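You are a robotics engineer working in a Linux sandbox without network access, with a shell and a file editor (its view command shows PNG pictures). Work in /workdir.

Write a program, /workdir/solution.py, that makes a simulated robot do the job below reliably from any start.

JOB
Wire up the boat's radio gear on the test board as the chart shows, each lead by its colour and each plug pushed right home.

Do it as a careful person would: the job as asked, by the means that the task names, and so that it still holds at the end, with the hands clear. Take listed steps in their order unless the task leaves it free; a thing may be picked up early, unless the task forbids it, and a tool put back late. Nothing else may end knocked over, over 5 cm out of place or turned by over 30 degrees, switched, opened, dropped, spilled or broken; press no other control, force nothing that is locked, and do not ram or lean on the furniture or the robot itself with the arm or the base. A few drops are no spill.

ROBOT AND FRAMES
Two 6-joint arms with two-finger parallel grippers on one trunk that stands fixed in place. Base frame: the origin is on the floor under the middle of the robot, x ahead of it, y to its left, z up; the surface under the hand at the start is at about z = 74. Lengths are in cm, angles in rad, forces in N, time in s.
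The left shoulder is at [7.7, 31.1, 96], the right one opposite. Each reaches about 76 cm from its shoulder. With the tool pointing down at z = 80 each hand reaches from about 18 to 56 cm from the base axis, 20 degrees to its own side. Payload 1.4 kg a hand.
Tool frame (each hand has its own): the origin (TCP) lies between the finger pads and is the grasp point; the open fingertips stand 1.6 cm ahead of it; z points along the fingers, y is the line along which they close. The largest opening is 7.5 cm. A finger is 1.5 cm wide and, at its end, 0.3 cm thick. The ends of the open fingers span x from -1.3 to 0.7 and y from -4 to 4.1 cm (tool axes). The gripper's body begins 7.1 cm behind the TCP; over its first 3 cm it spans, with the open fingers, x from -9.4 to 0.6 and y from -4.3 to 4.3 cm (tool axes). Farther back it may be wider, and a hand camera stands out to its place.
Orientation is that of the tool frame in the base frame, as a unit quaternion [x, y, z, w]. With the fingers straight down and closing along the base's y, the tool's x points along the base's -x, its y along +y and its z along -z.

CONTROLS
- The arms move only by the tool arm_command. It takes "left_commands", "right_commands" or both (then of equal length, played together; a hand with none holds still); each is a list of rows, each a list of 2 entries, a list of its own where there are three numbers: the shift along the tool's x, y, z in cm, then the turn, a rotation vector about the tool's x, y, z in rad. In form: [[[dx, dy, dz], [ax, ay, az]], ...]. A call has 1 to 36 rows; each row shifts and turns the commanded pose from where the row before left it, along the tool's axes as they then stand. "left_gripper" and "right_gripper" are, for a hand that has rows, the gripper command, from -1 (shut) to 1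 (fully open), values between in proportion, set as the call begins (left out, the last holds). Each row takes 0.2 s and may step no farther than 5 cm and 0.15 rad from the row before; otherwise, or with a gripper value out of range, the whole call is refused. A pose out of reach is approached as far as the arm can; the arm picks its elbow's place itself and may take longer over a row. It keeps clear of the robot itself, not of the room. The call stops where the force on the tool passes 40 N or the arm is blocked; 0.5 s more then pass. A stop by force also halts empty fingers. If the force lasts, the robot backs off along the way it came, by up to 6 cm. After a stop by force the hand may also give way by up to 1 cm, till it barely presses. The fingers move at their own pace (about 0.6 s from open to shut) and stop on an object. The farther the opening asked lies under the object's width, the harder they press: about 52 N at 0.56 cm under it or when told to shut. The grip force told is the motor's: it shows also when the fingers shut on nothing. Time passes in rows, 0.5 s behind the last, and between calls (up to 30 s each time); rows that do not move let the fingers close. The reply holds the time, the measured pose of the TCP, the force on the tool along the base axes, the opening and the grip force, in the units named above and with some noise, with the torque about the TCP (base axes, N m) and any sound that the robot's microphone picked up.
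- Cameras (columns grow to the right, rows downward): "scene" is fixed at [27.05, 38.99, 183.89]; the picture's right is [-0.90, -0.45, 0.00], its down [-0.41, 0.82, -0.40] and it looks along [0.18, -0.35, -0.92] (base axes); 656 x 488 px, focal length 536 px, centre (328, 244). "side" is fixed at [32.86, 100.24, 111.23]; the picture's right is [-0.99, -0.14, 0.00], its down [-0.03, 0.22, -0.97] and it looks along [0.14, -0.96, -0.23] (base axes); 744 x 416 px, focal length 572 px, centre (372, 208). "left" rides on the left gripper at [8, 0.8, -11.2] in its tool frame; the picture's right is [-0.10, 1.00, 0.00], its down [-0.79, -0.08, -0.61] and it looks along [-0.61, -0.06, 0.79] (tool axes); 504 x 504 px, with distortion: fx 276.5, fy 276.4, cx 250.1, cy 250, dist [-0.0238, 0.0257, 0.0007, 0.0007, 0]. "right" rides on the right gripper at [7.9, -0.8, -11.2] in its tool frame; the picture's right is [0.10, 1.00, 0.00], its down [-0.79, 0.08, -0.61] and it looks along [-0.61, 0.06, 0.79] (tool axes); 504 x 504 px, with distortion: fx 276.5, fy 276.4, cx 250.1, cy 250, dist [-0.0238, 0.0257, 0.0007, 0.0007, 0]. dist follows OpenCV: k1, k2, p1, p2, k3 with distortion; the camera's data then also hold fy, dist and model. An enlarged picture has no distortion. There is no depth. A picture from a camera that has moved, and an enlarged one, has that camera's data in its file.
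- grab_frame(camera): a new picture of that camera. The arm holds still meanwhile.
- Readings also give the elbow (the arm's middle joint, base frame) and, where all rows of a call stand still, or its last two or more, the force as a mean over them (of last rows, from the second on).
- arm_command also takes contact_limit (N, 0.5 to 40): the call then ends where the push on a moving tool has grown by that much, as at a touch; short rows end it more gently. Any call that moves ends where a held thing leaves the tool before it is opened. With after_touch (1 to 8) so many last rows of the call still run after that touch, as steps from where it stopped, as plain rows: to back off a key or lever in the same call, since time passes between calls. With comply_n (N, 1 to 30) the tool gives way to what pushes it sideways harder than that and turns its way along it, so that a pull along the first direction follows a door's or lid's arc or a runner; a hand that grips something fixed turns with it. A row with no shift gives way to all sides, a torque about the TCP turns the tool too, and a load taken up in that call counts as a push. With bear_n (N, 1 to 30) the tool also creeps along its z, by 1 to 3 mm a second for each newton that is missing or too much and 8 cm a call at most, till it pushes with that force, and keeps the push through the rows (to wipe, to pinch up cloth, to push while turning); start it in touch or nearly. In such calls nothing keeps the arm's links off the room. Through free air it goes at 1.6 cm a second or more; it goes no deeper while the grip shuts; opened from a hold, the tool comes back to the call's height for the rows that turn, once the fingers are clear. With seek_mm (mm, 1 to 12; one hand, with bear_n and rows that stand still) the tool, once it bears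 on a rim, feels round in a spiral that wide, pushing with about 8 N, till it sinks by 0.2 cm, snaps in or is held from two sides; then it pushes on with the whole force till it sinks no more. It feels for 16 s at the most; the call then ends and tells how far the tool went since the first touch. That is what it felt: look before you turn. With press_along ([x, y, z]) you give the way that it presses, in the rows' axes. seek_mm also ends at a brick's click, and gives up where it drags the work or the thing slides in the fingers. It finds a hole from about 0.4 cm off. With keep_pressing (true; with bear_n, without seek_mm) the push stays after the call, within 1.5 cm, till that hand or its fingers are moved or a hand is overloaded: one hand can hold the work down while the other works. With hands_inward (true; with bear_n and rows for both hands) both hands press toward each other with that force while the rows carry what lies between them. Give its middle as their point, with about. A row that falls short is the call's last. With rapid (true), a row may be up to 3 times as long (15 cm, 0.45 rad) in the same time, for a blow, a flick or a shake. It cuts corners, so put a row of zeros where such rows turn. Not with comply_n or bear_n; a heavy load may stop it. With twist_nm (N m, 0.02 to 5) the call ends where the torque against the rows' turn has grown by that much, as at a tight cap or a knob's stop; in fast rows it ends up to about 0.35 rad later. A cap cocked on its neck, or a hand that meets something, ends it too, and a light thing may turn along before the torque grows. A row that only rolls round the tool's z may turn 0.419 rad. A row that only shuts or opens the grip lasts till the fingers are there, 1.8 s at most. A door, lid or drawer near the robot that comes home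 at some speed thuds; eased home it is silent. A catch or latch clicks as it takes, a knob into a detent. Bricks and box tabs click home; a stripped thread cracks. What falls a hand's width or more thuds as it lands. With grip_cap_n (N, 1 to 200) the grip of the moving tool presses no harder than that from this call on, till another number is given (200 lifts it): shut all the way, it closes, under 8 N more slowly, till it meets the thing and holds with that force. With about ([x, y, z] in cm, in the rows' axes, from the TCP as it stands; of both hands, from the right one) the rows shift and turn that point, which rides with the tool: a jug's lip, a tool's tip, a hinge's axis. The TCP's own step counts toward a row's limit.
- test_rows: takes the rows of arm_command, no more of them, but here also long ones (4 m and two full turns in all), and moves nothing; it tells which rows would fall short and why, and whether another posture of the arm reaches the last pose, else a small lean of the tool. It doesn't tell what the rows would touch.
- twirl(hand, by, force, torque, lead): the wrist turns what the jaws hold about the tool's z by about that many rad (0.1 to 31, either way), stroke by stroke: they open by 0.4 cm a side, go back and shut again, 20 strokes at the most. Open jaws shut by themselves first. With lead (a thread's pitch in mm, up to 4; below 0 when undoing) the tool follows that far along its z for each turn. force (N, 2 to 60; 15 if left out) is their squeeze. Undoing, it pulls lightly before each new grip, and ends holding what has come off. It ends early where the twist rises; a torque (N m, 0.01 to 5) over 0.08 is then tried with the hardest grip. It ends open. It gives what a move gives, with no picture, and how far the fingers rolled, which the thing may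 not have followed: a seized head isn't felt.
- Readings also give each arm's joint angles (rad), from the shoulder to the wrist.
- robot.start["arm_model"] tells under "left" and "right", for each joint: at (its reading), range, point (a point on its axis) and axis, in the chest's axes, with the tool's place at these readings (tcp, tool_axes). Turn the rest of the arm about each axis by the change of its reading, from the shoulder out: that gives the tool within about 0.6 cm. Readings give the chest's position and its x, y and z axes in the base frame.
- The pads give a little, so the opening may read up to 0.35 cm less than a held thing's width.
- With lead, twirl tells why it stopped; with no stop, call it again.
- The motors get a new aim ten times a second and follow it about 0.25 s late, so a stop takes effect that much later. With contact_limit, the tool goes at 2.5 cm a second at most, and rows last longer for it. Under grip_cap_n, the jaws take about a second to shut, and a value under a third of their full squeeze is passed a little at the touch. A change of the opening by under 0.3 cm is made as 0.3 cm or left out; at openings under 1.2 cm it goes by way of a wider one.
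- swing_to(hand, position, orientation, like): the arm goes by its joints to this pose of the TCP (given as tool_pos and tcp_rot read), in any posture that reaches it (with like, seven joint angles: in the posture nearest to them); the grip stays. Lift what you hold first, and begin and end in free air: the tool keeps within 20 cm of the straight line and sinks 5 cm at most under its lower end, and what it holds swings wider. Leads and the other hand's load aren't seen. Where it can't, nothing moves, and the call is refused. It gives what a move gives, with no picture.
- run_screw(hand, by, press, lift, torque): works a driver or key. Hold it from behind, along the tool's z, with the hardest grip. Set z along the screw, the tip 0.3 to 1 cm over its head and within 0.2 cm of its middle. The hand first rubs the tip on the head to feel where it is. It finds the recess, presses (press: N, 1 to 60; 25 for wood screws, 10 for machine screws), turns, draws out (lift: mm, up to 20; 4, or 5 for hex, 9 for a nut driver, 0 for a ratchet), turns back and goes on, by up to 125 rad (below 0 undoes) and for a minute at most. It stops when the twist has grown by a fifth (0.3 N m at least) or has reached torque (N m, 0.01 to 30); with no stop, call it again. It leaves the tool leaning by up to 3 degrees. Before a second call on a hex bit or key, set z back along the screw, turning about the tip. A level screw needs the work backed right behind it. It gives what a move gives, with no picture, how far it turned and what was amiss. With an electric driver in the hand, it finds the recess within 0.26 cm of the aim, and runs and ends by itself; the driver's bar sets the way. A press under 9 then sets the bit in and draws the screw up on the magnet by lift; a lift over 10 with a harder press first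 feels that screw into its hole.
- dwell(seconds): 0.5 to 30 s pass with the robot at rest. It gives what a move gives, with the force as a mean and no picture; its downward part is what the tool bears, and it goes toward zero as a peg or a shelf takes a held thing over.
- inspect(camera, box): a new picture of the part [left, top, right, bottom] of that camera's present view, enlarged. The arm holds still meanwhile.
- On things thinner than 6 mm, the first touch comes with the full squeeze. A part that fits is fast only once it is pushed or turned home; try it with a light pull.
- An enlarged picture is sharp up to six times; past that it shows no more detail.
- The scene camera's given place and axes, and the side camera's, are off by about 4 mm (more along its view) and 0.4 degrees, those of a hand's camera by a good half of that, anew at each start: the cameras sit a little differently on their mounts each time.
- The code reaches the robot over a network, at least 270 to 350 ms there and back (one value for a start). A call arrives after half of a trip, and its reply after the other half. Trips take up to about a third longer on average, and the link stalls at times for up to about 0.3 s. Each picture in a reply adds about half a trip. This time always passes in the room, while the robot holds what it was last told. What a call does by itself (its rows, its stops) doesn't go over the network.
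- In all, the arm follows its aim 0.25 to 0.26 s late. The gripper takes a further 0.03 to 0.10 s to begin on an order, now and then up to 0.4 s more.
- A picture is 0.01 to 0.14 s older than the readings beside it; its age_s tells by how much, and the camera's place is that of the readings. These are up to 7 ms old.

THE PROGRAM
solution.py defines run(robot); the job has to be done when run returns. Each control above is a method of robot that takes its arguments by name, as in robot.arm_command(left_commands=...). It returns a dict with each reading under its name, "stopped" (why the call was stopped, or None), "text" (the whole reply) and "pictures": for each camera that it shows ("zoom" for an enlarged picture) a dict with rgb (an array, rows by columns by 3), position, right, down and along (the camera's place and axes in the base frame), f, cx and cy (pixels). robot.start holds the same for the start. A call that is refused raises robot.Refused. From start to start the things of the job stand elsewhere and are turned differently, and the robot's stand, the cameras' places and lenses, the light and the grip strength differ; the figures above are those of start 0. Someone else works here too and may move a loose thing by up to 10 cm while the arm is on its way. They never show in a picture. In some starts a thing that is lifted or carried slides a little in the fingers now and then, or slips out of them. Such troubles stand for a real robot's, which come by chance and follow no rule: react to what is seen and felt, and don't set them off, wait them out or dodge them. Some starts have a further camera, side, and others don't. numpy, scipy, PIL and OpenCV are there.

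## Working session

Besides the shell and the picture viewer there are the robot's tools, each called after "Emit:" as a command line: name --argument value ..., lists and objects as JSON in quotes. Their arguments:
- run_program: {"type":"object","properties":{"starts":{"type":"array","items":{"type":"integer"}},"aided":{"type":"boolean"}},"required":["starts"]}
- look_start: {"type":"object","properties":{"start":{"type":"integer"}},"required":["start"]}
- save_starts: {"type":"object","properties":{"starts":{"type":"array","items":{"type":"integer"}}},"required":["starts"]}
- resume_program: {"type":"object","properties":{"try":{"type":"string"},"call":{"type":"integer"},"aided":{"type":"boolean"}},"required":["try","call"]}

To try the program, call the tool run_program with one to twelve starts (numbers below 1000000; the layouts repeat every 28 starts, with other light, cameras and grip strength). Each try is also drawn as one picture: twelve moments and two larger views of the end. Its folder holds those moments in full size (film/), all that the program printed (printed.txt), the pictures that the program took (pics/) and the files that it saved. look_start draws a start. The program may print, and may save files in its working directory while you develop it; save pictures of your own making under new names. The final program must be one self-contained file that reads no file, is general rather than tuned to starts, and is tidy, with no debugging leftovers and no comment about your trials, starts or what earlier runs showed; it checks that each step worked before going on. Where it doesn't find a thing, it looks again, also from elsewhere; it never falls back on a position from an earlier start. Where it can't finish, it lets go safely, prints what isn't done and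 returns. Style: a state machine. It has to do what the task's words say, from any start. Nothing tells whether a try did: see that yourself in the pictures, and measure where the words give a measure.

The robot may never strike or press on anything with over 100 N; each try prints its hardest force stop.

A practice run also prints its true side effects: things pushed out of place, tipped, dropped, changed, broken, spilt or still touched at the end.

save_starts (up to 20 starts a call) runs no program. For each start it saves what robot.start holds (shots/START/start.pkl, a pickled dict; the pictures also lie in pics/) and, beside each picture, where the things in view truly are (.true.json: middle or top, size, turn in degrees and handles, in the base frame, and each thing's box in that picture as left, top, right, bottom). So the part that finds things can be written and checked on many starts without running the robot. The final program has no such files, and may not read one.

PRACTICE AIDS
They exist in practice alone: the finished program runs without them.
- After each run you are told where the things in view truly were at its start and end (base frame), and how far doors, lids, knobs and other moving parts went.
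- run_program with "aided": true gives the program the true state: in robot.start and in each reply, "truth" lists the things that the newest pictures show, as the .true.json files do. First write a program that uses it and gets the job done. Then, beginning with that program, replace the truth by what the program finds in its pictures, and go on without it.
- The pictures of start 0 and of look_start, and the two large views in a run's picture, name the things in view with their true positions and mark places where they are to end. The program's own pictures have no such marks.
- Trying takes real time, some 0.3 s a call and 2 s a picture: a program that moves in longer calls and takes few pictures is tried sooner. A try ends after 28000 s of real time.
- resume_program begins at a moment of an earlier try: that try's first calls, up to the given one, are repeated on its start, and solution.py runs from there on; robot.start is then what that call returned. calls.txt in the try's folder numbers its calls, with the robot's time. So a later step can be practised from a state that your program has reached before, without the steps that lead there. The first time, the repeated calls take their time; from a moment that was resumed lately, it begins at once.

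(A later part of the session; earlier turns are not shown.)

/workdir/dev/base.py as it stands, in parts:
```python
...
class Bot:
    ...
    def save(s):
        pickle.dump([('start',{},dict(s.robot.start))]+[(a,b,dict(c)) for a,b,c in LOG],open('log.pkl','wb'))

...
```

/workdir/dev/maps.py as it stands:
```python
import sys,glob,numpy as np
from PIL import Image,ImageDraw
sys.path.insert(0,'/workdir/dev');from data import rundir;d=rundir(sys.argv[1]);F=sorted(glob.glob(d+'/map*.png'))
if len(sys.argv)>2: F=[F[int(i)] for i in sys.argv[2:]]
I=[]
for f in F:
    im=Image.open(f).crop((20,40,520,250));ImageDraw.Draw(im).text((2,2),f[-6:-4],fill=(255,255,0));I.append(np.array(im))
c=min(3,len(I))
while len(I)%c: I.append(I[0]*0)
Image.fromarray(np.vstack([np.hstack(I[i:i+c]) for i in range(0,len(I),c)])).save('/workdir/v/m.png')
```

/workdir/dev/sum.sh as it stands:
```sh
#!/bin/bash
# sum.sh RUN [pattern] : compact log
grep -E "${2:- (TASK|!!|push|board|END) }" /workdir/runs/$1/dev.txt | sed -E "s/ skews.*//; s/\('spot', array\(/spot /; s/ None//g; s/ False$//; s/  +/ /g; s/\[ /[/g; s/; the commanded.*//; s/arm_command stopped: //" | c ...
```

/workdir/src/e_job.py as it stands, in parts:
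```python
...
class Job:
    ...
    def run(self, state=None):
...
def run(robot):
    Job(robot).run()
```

Emit:
run_program --starts '[47,54,50,45]' --aided true

```text
start 47: the program ran to its end; ended at 64 s after 45 calls; force stops 0; side effects: rg green a is still touched; picture: runs/041_start47/film.png
truly, at the start (base frame, cm): green lead middle [61.1, 26.9, 74.2]; green plug middle [42.8, 27.4, 74.6], turned 89.0 degrees; blue lead middle [42.9, -1.3, 74.2]; blue plug middle [43.2, 17.0, 74.6], turned -1.0 degrees; blue plug middle [42.7, -19.6, 74.6], turned 179.0 degrees; yellow lead middle [33.8, -8.7, 74.2]; yellow plug middle [34.9, 11.8, 74.6], turned -3.0 degrees; yellow plug middle [32.7, -29.3, 74.6], turned 177.0 degrees; red lead middle [61.3, -36.2, 74.2]; red plug middle [43.3, -35.4, 74.6], turned 87.0 degrees; radio test board middle [54.4, -4.1, 80.2], turned -90.0 degrees; scrap tray middle [38.5, 36.0, 75.4], turned -90.0 degrees
truly, at the end (base frame, cm): green lead middle [40.4, 9.6, 74.5]; green plug middle [35.6, -6.9, 77.4], turned 151.0 degrees; green plug middle [43.1, 27.4, 74.6], turned -15.0 degrees; blue lead middle [42.9, -1.3, 74.2]; blue plug middle [43.2, 17.0, 74.6], turned -1.0 degrees; blue plug middle [42.7, -19.6, 74.6], turned 179.0 degrees; yellow lead middle [33.8, -8.7, 74.2]; yellow plug middle [34.9, 11.8, 74.6], turned -3.0 degrees; yellow plug middle [32.7, -29.3, 74.6], turned 177.0 degrees; red lead middle [61.3, -36.2, 74.2]; red plug middle [43.3, -35.4, 74.6], turned 87.0 degrees; red plug middle [79.4, -37.0, 74.6], turned -93.0 degrees; radio test board middle [54.4, -4.1, 80.2], turned -90.0 degrees; wiring chart middle [73.8, -0.5, 87.3], turned -97.0 degrees; scrap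 tray middle [38.5, 36.0, 75.4], turned -90.0 degrees
Not done: blue (2 not home), yellow (2 not home), green (2 not home), red (2 not home)

start 54: the program ran to its end; ended at 66 s after 45 calls; force stops 0; side effects: rg green a is still touched; picture: runs/041_start54/film.png
truly, at the start (base frame, cm): green lead middle [60.6, 20.9, 74.2]; green plug middle [42.5, 23.1, 74.6], turned 83.0 degrees; green plug middle [78.8, 18.6, 74.6], turned -97.0 degrees; blue lead middle [41.1, -14.1, 74.2]; blue plug middle [41.9, 4.2, 74.6], turned -2.0 degrees; blue plug middle [40.4, -32.4, 74.6], turned 178.0 degrees; yellow lead middle [30.7, -8.5, 74.2]; yellow plug middle [33.6, 11.9, 74.6], turned -8.0 degrees; yellow plug middle [28.0, -28.9, 74.6], turned 172.0 degrees; red lead middle [47.4, -44.9, 74.2]; red plug middle [29.5, -42.6, 74.6], turned 82.0 degrees; red plug middle [65.3, -47.4, 74.6], turned -98.0 degrees; radio test board middle [51.0, -11.6, 80.2], turned -91.0 degrees; scrap tray middle [33.5, 31.0, 75.4], turned -90.0 degrees
truly, at the end (base frame, cm): green lead middle [39.7, 0.6, 74.3]; green plug middle [32.7, -15.2, 76.1], turned 149.0 degrees; green plug middle [42.7, 18.5, 74.6], turned -7.0 degrees; blue lead middle [41.1, -14.1, 74.2]; blue plug middle [41.9, 4.2, 74.6], turned -2.0 degrees; blue plug middle [40.4, -32.4, 74.6], turned 178.0 degrees; yellow lead middle [30.7, -8.5, 74.2]; yellow plug middle [33.6, 11.9, 74.6], turned -8.0 degrees; yellow plug middle [28.0, -28.9, 74.6], turned 172.0 degrees; red lead middle [47.4, -44.9, 74.2]; red plug middle [29.5, -42.6, 74.6], turned 82.0 degrees; red plug middle [65.3, -47.4, 74.6], turned -98.0 degrees; radio test board middle [51.0, -11.6, 80.2],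 turned -91.0 degrees; wiring chart middle [77.3, -11.8, 87.3], turned -96.0 degrees
Not done: blue (2 not home), yellow (2 not home), green (2 not home), red (2 not home)

start 50: the program ran to its end; ended at 72 s after 44 calls; force stops 0; side effects: rg green a is still touched; picture: runs/041_start50/film.png
truly, at the start (base frame, cm): green lead middle [58.2, 15.9, 74.2]; green plug middle [40.0, 14.3, 74.6], turned 95.0 degrees; green plug middle [76.5, 17.5, 74.6], turned -85.0 degrees; blue lead middle [43.3, -10.0, 74.2]; blue plug middle [43.3, 8.3, 74.6], turned 0.0 degrees; blue plug middle [43.4, -28.3, 74.6], turned -180.0 degrees; yellow lead middle [34.0, -12.5, 74.2]; yellow plug middle [35.0, 8.1, 74.6], turned -3.0 degrees; yellow plug middle [33.1, -33.0, 74.6], turned 177.0 degrees; red lead middle [60.2, -37.9, 74.2]; red plug middle [42.1, -38.6, 74.6], turned 92.0 degrees; red plug middle [78.2, -37.4, 74.6], turned -88.0 degrees; radio test board middle [56.2, -10.8, 80.3], turned -100.0 degrees; scrap tray middle [38.5, 31.0, 75.4], turned -90.0 degrees
truly, at the end (base frame, cm): green lead middle [42.0, 4.0, 74.7]; green plug middle [35.2, -8.4, 77.6], turned 139.0 degrees; green plug middle [48.8, 16.3, 75.0], turned 109.0 degrees; blue lead middle [43.3, -10.0, 74.2]; blue plug middle [42.9, 8.3, 74.6], turned 4.0 degrees; blue plug middle [43.4, -28.3, 74.6], turned -180.0 degrees; yellow lead middle [34.0, -12.5, 74.2]; yellow plug middle [35.0, 8.1, 74.6], turned -3.0 degrees; yellow plug middle [33.1, -33.0, 74.6], turned 177.0 degrees; red lead middle [60.2, -37.9, 74.2]; red plug middle [42.1, -38.5, 74.6], turned 92.0 degrees; red plug middle [78.2, -37.4, 74.6], turned -88.0 degrees; radio test board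 middle [49.9, -11.2, 80.3], turned -86.0 degrees; scrap tray middle [38.5, 31.0, 75.4], turned -90.0 degrees; wiring chart middle [79.7, -6.6, 87.3], turned -93.0 degrees
Not done: blue (2 not home), yellow (2 not home), green (2 not home), red (2 not home)

start 45: the program ran to its end; ended at 67 s after 44 calls; force stops 0; side effects: rg green a is still touched; picture: runs/041_start45/film.png
truly, at the start (base frame, cm): green lead middle [52.2, 23.8, 74.2]; green plug middle [34.1, 26.5, 74.6], turned 81.0 degrees; green plug middle [70.3, 21.0, 74.6], turned -99.0 degrees; blue lead middle [40.5, -8.2, 74.2]; blue plug middle [42.3, 10.0, 74.6], turned -6.0 degrees; blue plug middle [38.7, -26.4, 74.6], turned 174.0 degrees; yellow lead middle [31.7, -10.5, 74.2]; yellow plug middle [33.1, 10.0, 74.6], turned -4.0 degrees; yellow plug middle [30.5, -31.1, 74.6], turned 176.0 degrees; red lead middle [56.6, -37.1, 74.2]; red plug middle [38.9, -33.5, 74.6], turned 78.0 degrees; scrap tray middle [33.5, 36.0, 75.4], turned -90.0 degrees; motor clamp middle [31.8, 52.0, 74.5], turned -95.0 degrees; thumb nut middle [37.3, 52.0, 74.8], turned 0.0 degrees; launch hull middle [47.0, 50.0, 79.0], turned -90.0 degrees; radio test board middle [51.9, -4.0, 80.2], turned -94.0 degrees
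truly, at the end (base frame, cm): green lead middle [39.4, 10.7, 74.9]; green plug middle [30.8, -5.1, 77.4], turned 143.0 degrees; blue lead middle [40.5, -8.2, 74.2]; blue plug middle [42.3, 10.0, 74.6], turned -6.0 degrees; blue plug middle [38.7, -26.4, 74.6], turned 174.0 degrees; yellow lead middle [31.7, -10.5, 74.2]; yellow plug middle [33.1, 10.0, 74.6], turned -4.0 degrees; yellow plug middle [30.5, -31.1, 74.6], turned 176.0 degrees; red lead middle [56.6, -37.1, 74.2]; red plug middle [38.9, -33.5, 74.6], turned 78.0 degrees; red plug middle [74.3, -40.8, 74.6], turned -102.0 degrees; radio test board middle [51.9, -4.0, 80.2], turned -94.0 degrees; scrap tray middle [33.5, 36.0, 75.4], turned -90.0 degrees; wiring chart middle [73.1, -10.4, 87.3], turned -91.0 degrees
Not done: blue (2 not home), yellow (2 not home), green (2 not home), red (2 not home)
```

```bash
cd /workdir; for s in 47 54 50 45; do echo $s; grep -E 'peek|TASK' runs/041_start$s/dev.txt | sed -E 's/ +/ /g; s/ l\[[^]]*\][-0-9]*//' | cut -c1-140; done; ls runs/041_start47/pics | tr '\n' ' '
```

```text
47
5 TASK green [-6.6 31.6] -180.00 left [35. 7. 12.] True 3.20 cost 5.80 socket None ('spot', array([-11.6, 6.2]), -120) [[-3.0, 31.0, 26.0], 
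17 peek peel [-4. 31. 26.] p[-3.1 30.4 24.3]178 p[22.2 30.2 1. ]-1
20 peek leg [-12. 30. 27.] p[-11.3 30.5 26.1]177 p[11.6 30.6 1. ]-2
23 peek leg [-21. 30. 28.] p[-20.4 30.3 26.2]177 p[ 2.4 30.8 1. ]0
26 peek leg [-22. 30. 29.] p[-21.1 30.5 27.3]178 p[-0.7 30.9 1. ]1
29 peek leg [-22. 30. 31.] p[-21.1 30.5 29.3]178 p[-7.4 31.2 1. ]-2
32 peek leg [-22. 22. 30.] p[-21.1 22.6 28.4]-168 p[-6.5 30.4 1. ]25
35 peek leg [-20. 14. 27.] p[-19.7 14.7 25.8]-152 p[-6.1 30.6 1. ]56
38 peek leg [-18. 6. 21.] p[-17.3 6.6 19.9]-137 p[-6.4 30.6 0.6]74
41 peek leg [-16. 0. 14.] p[-15.8 0.5 12.3]-126 p[-6.4 30.6 0.6]74
44 peek leg [-15. -3. 5.] p[-14.4 -3.1 3.4]-120 p[-6.4 31.1 0.6]74
54
5 TASK green [-4.2 34.8] 174.00 left [35. 14. 0.] True 2.40 cost 7.07 socket None ('spot', array([-8.8, 10.4]), -144) [[-3.0, 34.0, 26.0], [
17 peek peel [-3. 34. 26.] p[-3.3 34.4 23.8]176 p[22.8 32.6 1. ]-5
20 peek leg [-12. 33. 27.] p[-11.4 34.1 25.3]178 p[12.7 33.5 1. ]-4
23 peek leg [-22. 33. 27.] p[-22.4 34.1 25.5]178 p[ 1.8 33.9 1. ]-2
26 peek leg [-23. 34. 28.] p[-23. 34.5 26.5]178 p[-0.4 34. 1. ]-5
29 peek leg [-23. 33. 31.] p[-23.1 34.4 28.6]179 p[-5.8 34.6 1. ]-4
32 peek leg [-23. 26. 30.] p[-23.1 26.7 27.9]-166 p[-5.4 33.8 1. ]17
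35 peek leg [-20. 16. 27.] p[-20. 16.5 25.1]-150 p[-4.9 33.9 1. ]50
38 peek leg [-17. 5. 21.] p[-16.4 6.1 18.6]-134 p[-4.5 34.5 1. ]76
41 peek leg [-14. -2. 13.] p[-14.3 -1.6 10.9]-124 p[-5.3 30.9 0.6]84
44 peek leg [-14. -5. 4.] p[-13.7 -4.3 2.1]-118 p[-5.4 29.9 0.6]86
50
5 TASK green [-15.2 22. ] -162.00 left [20. 0. 0.] True 3.20 cost 4.86 socket None ('spot', array([-14.4, 2. ]), -108) [[-3.0, 30.0, 26.0], 
16 peek peel [-7. 29. 23.] p[-6.2 29.4 21. ]177 p[ 9.7 30.2 0.7]-167
19 peek leg [-13. 29. 23.] p[-13.2 29.6 21.2]177 p[ 6.9 29.2 0.7]-170
22 peek leg [-24. 30. 26.] p[-24.2 29.8 23.4]176 p[-4.1 26.4 0.8]-168
25 peek leg [-25. 30. 26.] p[-25. 29.7 24.1]177 p[-5.4 26.1 0.8]-170
28 peek leg [-25. 30. 28.] p[-25.2 29.6 26.2]177 p[-8.2 25.6 0.9]162
31 peek leg [-25. 22. 29.] p[-24.8 23. 26.8]-169 p[-8.2 25.6 0.9]162
34 peek leg [-24. 14. 27.] p[-23.1 15.9 25.3]-153 p[-8.2 25.6 1. ]-173
37 peek leg [-21. 6. 22.] p[-20.5 8.6 20.1]-137 p[-8.1 25.5 1. ]-154
40 peek leg [-19. 0. 14.] p[-17.8 2.6 12.5]-126 p[-8.1 25.5 1. ]-151
43 peek leg [-18. -4. 5.] p[-17.1 -1.2 3.6]-121 p[-8.1 25.5 1. ]-151
45
5 TASK green [-14.8 29.4] 174.00 left [20. 7. 0.] True 3.20 cost 4.73 socket None ('spot', array([-11.6, 2. ]), -120) [[-3.0, 30.0, 26.0], [
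16 peek peel [-3. 29. 27.] p[-2.6 28.8 26.1]175 p[14. 27.3 1. ]-5
19 peek leg [-12. 30. 27.] p[-11. 29.7 26.3]176 p[11.8 27.3 1.5]-4
22 peek leg [-23. 29. 28.] p[-22.1 29.5 26.7]176 p[ 0.7 28. 1.5]-2
25 peek leg [-24. 30. 29.] p[-22.7 29.7 27.5]176 p[-0.9 28.1 1.6]-3
28 peek leg [-23. 30. 31.] p[-22.7 29.6 29.6]176 p[-3.5 28.3 2. ]-4
31 peek leg [-24. 22. 30.] p[-22.6 21.9 28.5]-169 p[-3.6 27.4 1.6]2
34 peek leg [-23. 14. 27.] p[-21.4 14.1 25.7]-154 p[-4. 26.7 1. ]31
37 peek leg [-20. 6. 22.] p[-18.8 6.4 20.3]-138 p[-1.8 29.4 0.9]60
40 peek leg [-18. 0. 14.] p[-17.5 0.9 12.3]-129 p[-1.3 30.3 0.6]66
43 peek leg [-17. -4. 5.] p[-16. -3. 3.4]-123 p[-1.4 30.1 0.6]67
000_left.json 000_left.png 000_right.json 000_right.png 000_scene.json 000_scene.png 000_side.json 000_side.png 004_left.json 004_left.png 005_right.json 005_right.png 012_zoom.json 012_zoom.png 021_scene.json 021_scene.png 022_side.json 022_side.png 024_scene.json 024_scene.png 025_side.json 025_side.png 027_scene.json 027_scene.png 028_side.json 028_side.png 030_scene.json 030_scene.png 031_side.json 031_side.png 033_scene.json 033_scene.png 034_side.json 034_side.png 036_scene.json 036_scene.png 037_side.json 037_side.png 039_scene.json 039_scene.png 040_side.json 040_side.png 042_scene.json 042_scene.png 043_side.json 043_side.png 045_scene.json 045_scene.png 046_side.json 046_side.png 048_scene.json 048_scene.png 049_side.json 049_side.png 
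```

```bash
cd /workdir; W=175 dev/sum.sh 039_start77 ' (TASK|!!|STOPPED|board) ' | cut -c1-175 | tail -42; ls runs/039_start77/map*.png | wc -l; python dev/maps.py 039_start77 1 2 3 4 10 11 12 13 14 15 16 17
```

```text
150 board [45.51 -6.54] -7.42
150 TASK green [-12. 7.8] -132.00 left [35. 0. 12.] False 3.20 cost 2.25 socket 17.00 ()
187 board [45.4 -6.6] -7.38
187 TASK green [-16.22 30.26] 80.00 left [15. 0. 0.] False 3.20 cost 9.25 socket spot [-7.11, 22.26]), 84) () 13.25
209 board [45.37 -6.66] -7.77
209 TASK green [-12.1 29.19] 85.00 left [15. 0. 0.] False 3.20 cost 9.61 socket spot [-8.09, 26.24]), 84) () 8.25
218 !! take: the fingers have not got it alone (opening 0.0 cm)
225 board [45.23 -6.53] -7.18
225 TASK green [-11.72 33.12] 65.00 left [15. 0. 0.] False 3.20 cost 11.55 socket spot [-7.76, 28.02]), 84) () 4.25
247 board [45.16 -6.5 ] -6.97
247 TASK green [-7.2 32.8] 48.00 left [42. 0. 0.] False 3.20 cost 0.33 socket 23.20 ()
285 board [45.31 -6.65] -7.61
285 TASK blue [-3.4 -17.4] -36.00 left [42. 0. 0.] False 3.20 cost 0.67 socket 12.00 ()
322 board [45.34 -6.62] -7.66
322 TASK yellow [-18.8 -0.4] 102.00 right [35. 0. 0.] False 3.20 cost 0.52 socket 0.80 ()
345 STOPPED arm_command stopped in row 11 (left hand): the arm was blocked (hand on something outside)
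355 board [45.3 -6.47] -6.78
355 TASK yellow [-11.6 -33.8] -78.00 right [35. 0. 0.] False 3.20 cost 0.06 socket -22.65 ()
389 board [45.56 -6.59] -7.34
389 TASK red [-1.84 -28.52] -171.00 right [15. 0. 24.] True 3.20 cost 7.89 socket spot [-7.05, -28.37]), -72) () 4.25
414 board [43.8 -6.36] -11.60
414 TASK red [-2.58 -26.52] -148.00 right [15. 0. -12.] True 2.40 cost 10.55 socket spot [-7.05, -32.03]), 72) () 4.25
424 STOPPED arm_command stopped in row 7 (right hand): the force on the tool passed its limit at 43 N (the readings are from after the stop)
424 !! take: stopped in row 7 (right hand): the force on the tool passed its limit at 43 N (the readings are from after the stop)
431 board [43.16 -6.27] -11.71
431 TASK red [-3.4 -30.2] -84.00 right [35. 7. 12.] False 3.20 cost 11.19 socket -4.20 ()
444 !! sight_board: the board is not where it was
445 TASK red [-7.58 -5.43] -2.00 right [35. 7. 0.] False 3.20 cost 0 socket spot [-7.4, -6.4]), 84) ()
462 board [40.44 -5.37] -20.09
462 TASK red [5. -33.6] -48.00 right [10. 0. -24.] True 3.20 cost 12.99 socket spot [-11.6, 4.8]), 144) ()
467 !! take: the hand cannot turn to the plug
474 board [40.05 -5.18] -20.20
474 TASK red [5.4 -33.8] -42.00 right [20. 0. 0.] False 3.20 cost 12.82 socket spot [-6., -33.]), -60) ()
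498 board [40.13 -5.23] -19.90
503 board [40.15 -5.04] -19.64
508 board [40.78 -5.42] -18.86
513 board [39.89 -5.24] -20.95
518 board [40.28 -5.46] -21.07
523 board [40.13 -5.05] -19.67
528 board [40.56 -5.6 ] -19.63
533 board [39.97 -5.12] -20.81
537 !! Not done: red (2 not home)
24
```

View /workdir/v/m.png

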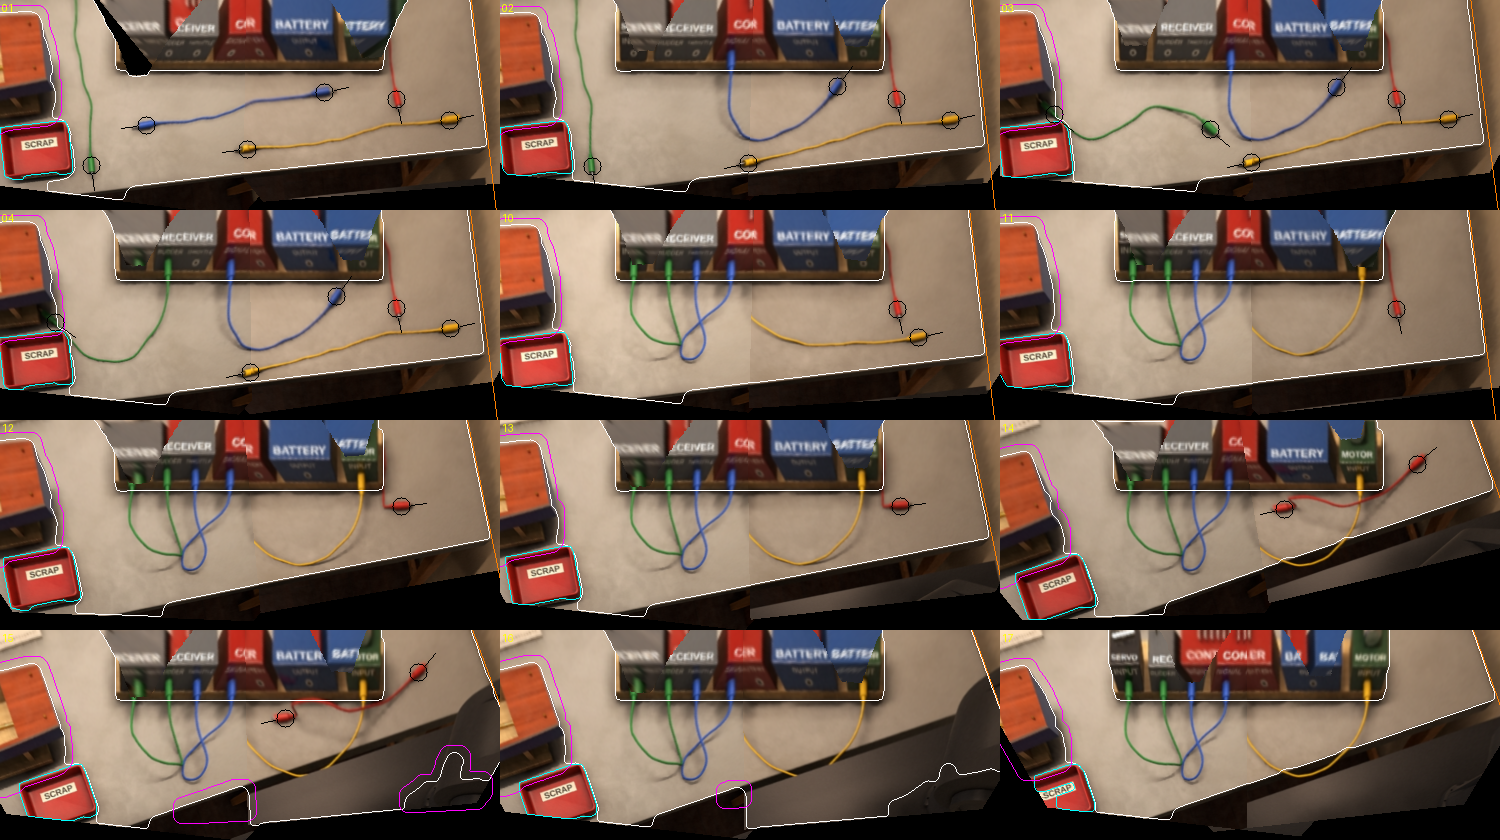

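```bash
cd /workdir; for s in 32 72; do grep -E ' (TASK|!!|down|shut|STOPPED) ' runs/039_start$s/dev.txt | sed -E "s/\('spot', array\(/spot /; s/ None//g; s/  +/ /g" | awk '$1>370' | head -34 | cut -c1-130; echo; done; python - <<'E'
import subprocess,numpy as np
from PIL import Image
I=[]
for s,idx in((32,'3 4 5'),(32,'11 12 17'),(72,'4 5 6'),(72,'12 13 20')):
    subprocess.run(f'python dev/maps.py 039_start{s} {idx}',shell=True);I.append(np.array(Image.open('v/m.png')))
Image.fromarray(np.vstack(I)).save('v/m.png')
E
```

```text
384 TASK green [-3.68 30.29] 120.00 left [15. 0. 24.] True 3.20 cost 12.62 socket spot [-10.26, 19.68]), 72) () 17.25
392 down [ 0.5 -0.31 0.03] [-3.0, 0.2, 6.3]
393 shut [ 0.58 -0.09 -0.09] 0.00
394 !! take: the fingers have not got it alone (opening 0.0 cm)
406 TASK green [-3.7 29.17] 128.00 left [15. 0. 12.] True 3.20 cost 12.79 socket spot [-10.26, 19.68]), 72) () 17.25
415 down [ 0.08 -0.03 0.17] [-1.6, 0.5, 8.4]
416 shut [0.46 0.05 0.09] 0.03
417 !! take: the fingers have not got it alone (opening 0.03 cm)
429 TASK green [-4.97 30.51] 130.00 left [15. 0. 0.] True 3.20 cost 14.18 socket spot [-9.77, 19.8 ]), 72) () 15.25
438 down [ 0.6 -0.43 1.58] [-6.2, -3.0, 18.3]
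439 shut [ 0.36 -0.36 0.13] 0.00
440 !! take: the fingers have not got it alone (opening 0.0 cm)
452 TASK green [-2.8 28.17] 133.00 left [15. 0. 12.] True 3.20 cost 18.37 socket spot [-10.51, 20.31]), 72) () 18.25
460 down [ 0.4 -0.07 0.22] [-2.1, -0.1, 7.3]
461 shut [ 0.66 -0.07 0.15] 0.00
462 !! take: the fingers have not got it alone (opening 0.0 cm)
469 TASK green [-4.96 30.5 ] 135.00 left [15. 0. 0.] True 3.20 cost 19.25 socket spot [-9.77, 19.8 ]), 72) [[-0.0, 17.0, 19.0]] 15
477 down [ 0.5 -0.17 0.13] [-1.3, -1.3, 6.2]
478 shut [ 0.74 -0. 0.07] 0.00
479 !! take: the fingers have not got it alone (opening 0.0 cm)
486 TASK green [-3.7 28.36] 130.00 left [15. 0. 12.] True 3.20 cost 22.24 socket spot [-7.53, 18.28]), 84) [[-1.0, 17.0, 18.0]] 18
495 down [ 0.27 -0.03 -0.03] [-0.8, -0.4, 7.9]
496 shut [ 0.49 -0.02 -0.09] 0.06
497 !! take: the fingers have not got it alone (opening 0.03 cm)
504 TASK green [-1.76 27.39] 133.00 left [15. 0. 12.] True 3.20 cost 31.65 socket spot [-7.7 , 14.63]), -120) [[-1.0, 17.0, 16.0]]
511 down [-0.03 -0.14 -0.13] [-3.0, 0.4, 5.8]
512 down [-0.03 -0.13 -0.18] [-3.3, 0.4, 9.2]
513 shut [ 0.04 0.22 -0.14] 0.14
533 TASK green [-8. 24.6] 60.00 left [35. 0. 0.] False 3.20 cost 0.87 socket 23.20 ()
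542 down [-0.12 0.08 -0.07] [-0.2, -0.3, 4.3]
543 shut [ 0.1 -0.08 -0.11] 1.06
572 !! All eight plugs are home.

392 TASK red [ -4.92 -17.86] 179.00 right [15. 0. 0.] True 3.20 cost 7.94 socket spot [ -7.05, -32.57]), -72) () 4.25
397 !! take: the red cord is not where it was
404 TASK red [ -2.04 -17.74] 24.00 right [15. 0. 0.] False 2.40 cost 14.24 socket spot [ -9.77, -21.4 ]), -72) () 15.25
409 !! take: the red cord is not where it was
416 TASK red [ -6.27 -18.42] -12.00 right [15. 0. 0.] False 2.40 cost 17.53 socket spot [ -7.61, -23.28]), -84) () 19.25
421 !! take: the red cord is not where it was
428 TASK red [ -2.23 -17.93] 31.00 right [15. 0. 0.] False 2.40 cost 19.34 socket spot [ -9.77, -21.4 ]), -72) () 15.25
433 !! take: the red cord is not where it was
440 TASK red [ -5.72 -18.14] -9.00 right [15. 0. 0.] False 2.40 cost 22.26 socket spot [ -7.61, -23.28]), -84) () 19.25
445 !! take: the red cord is not where it was
452 TASK red [ -2.03 -18.09] 24.00 right [15. 0. 0.] False 2.40 cost 28.47 socket spot [ -9.77, -21.4 ]), -72) () 15.25
457 !! take: the red cord is not where it was
464 TASK red [ -5.76 -18.43] -11.00 right [15. 0. 0.] False 2.40 cost 31.32 socket spot [ -7.61, -23.28]), -84) () 19.25
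469 !! take: the red cord is not where it was
486 TASK red [-4.62 -8.26] 16.00 right [15. 0. 0.] False 3.20 cost 23.65 socket spot [-8.59, -6.32]), 96) () 19.25
493 down [-0.1 0.17 0.88] [-3.8, 0.8, 9.2]
494 shut [0.17 0.71 0.68] 0.00
495 !! take: the fingers have not got it alone (opening 0.0 cm)
507 TASK red [-3.2 -2.6] 102.00 right [ 35. -7. -12.] False 2.40 cost 5.51 socket -4.20 ()
515 down [-0.16 -0.03 -0.15] [-1.7, -2.8, 8.6]
516 shut [-0.22 0.07 -0.21] 1.09
545 !! All eight plugs are home.
```

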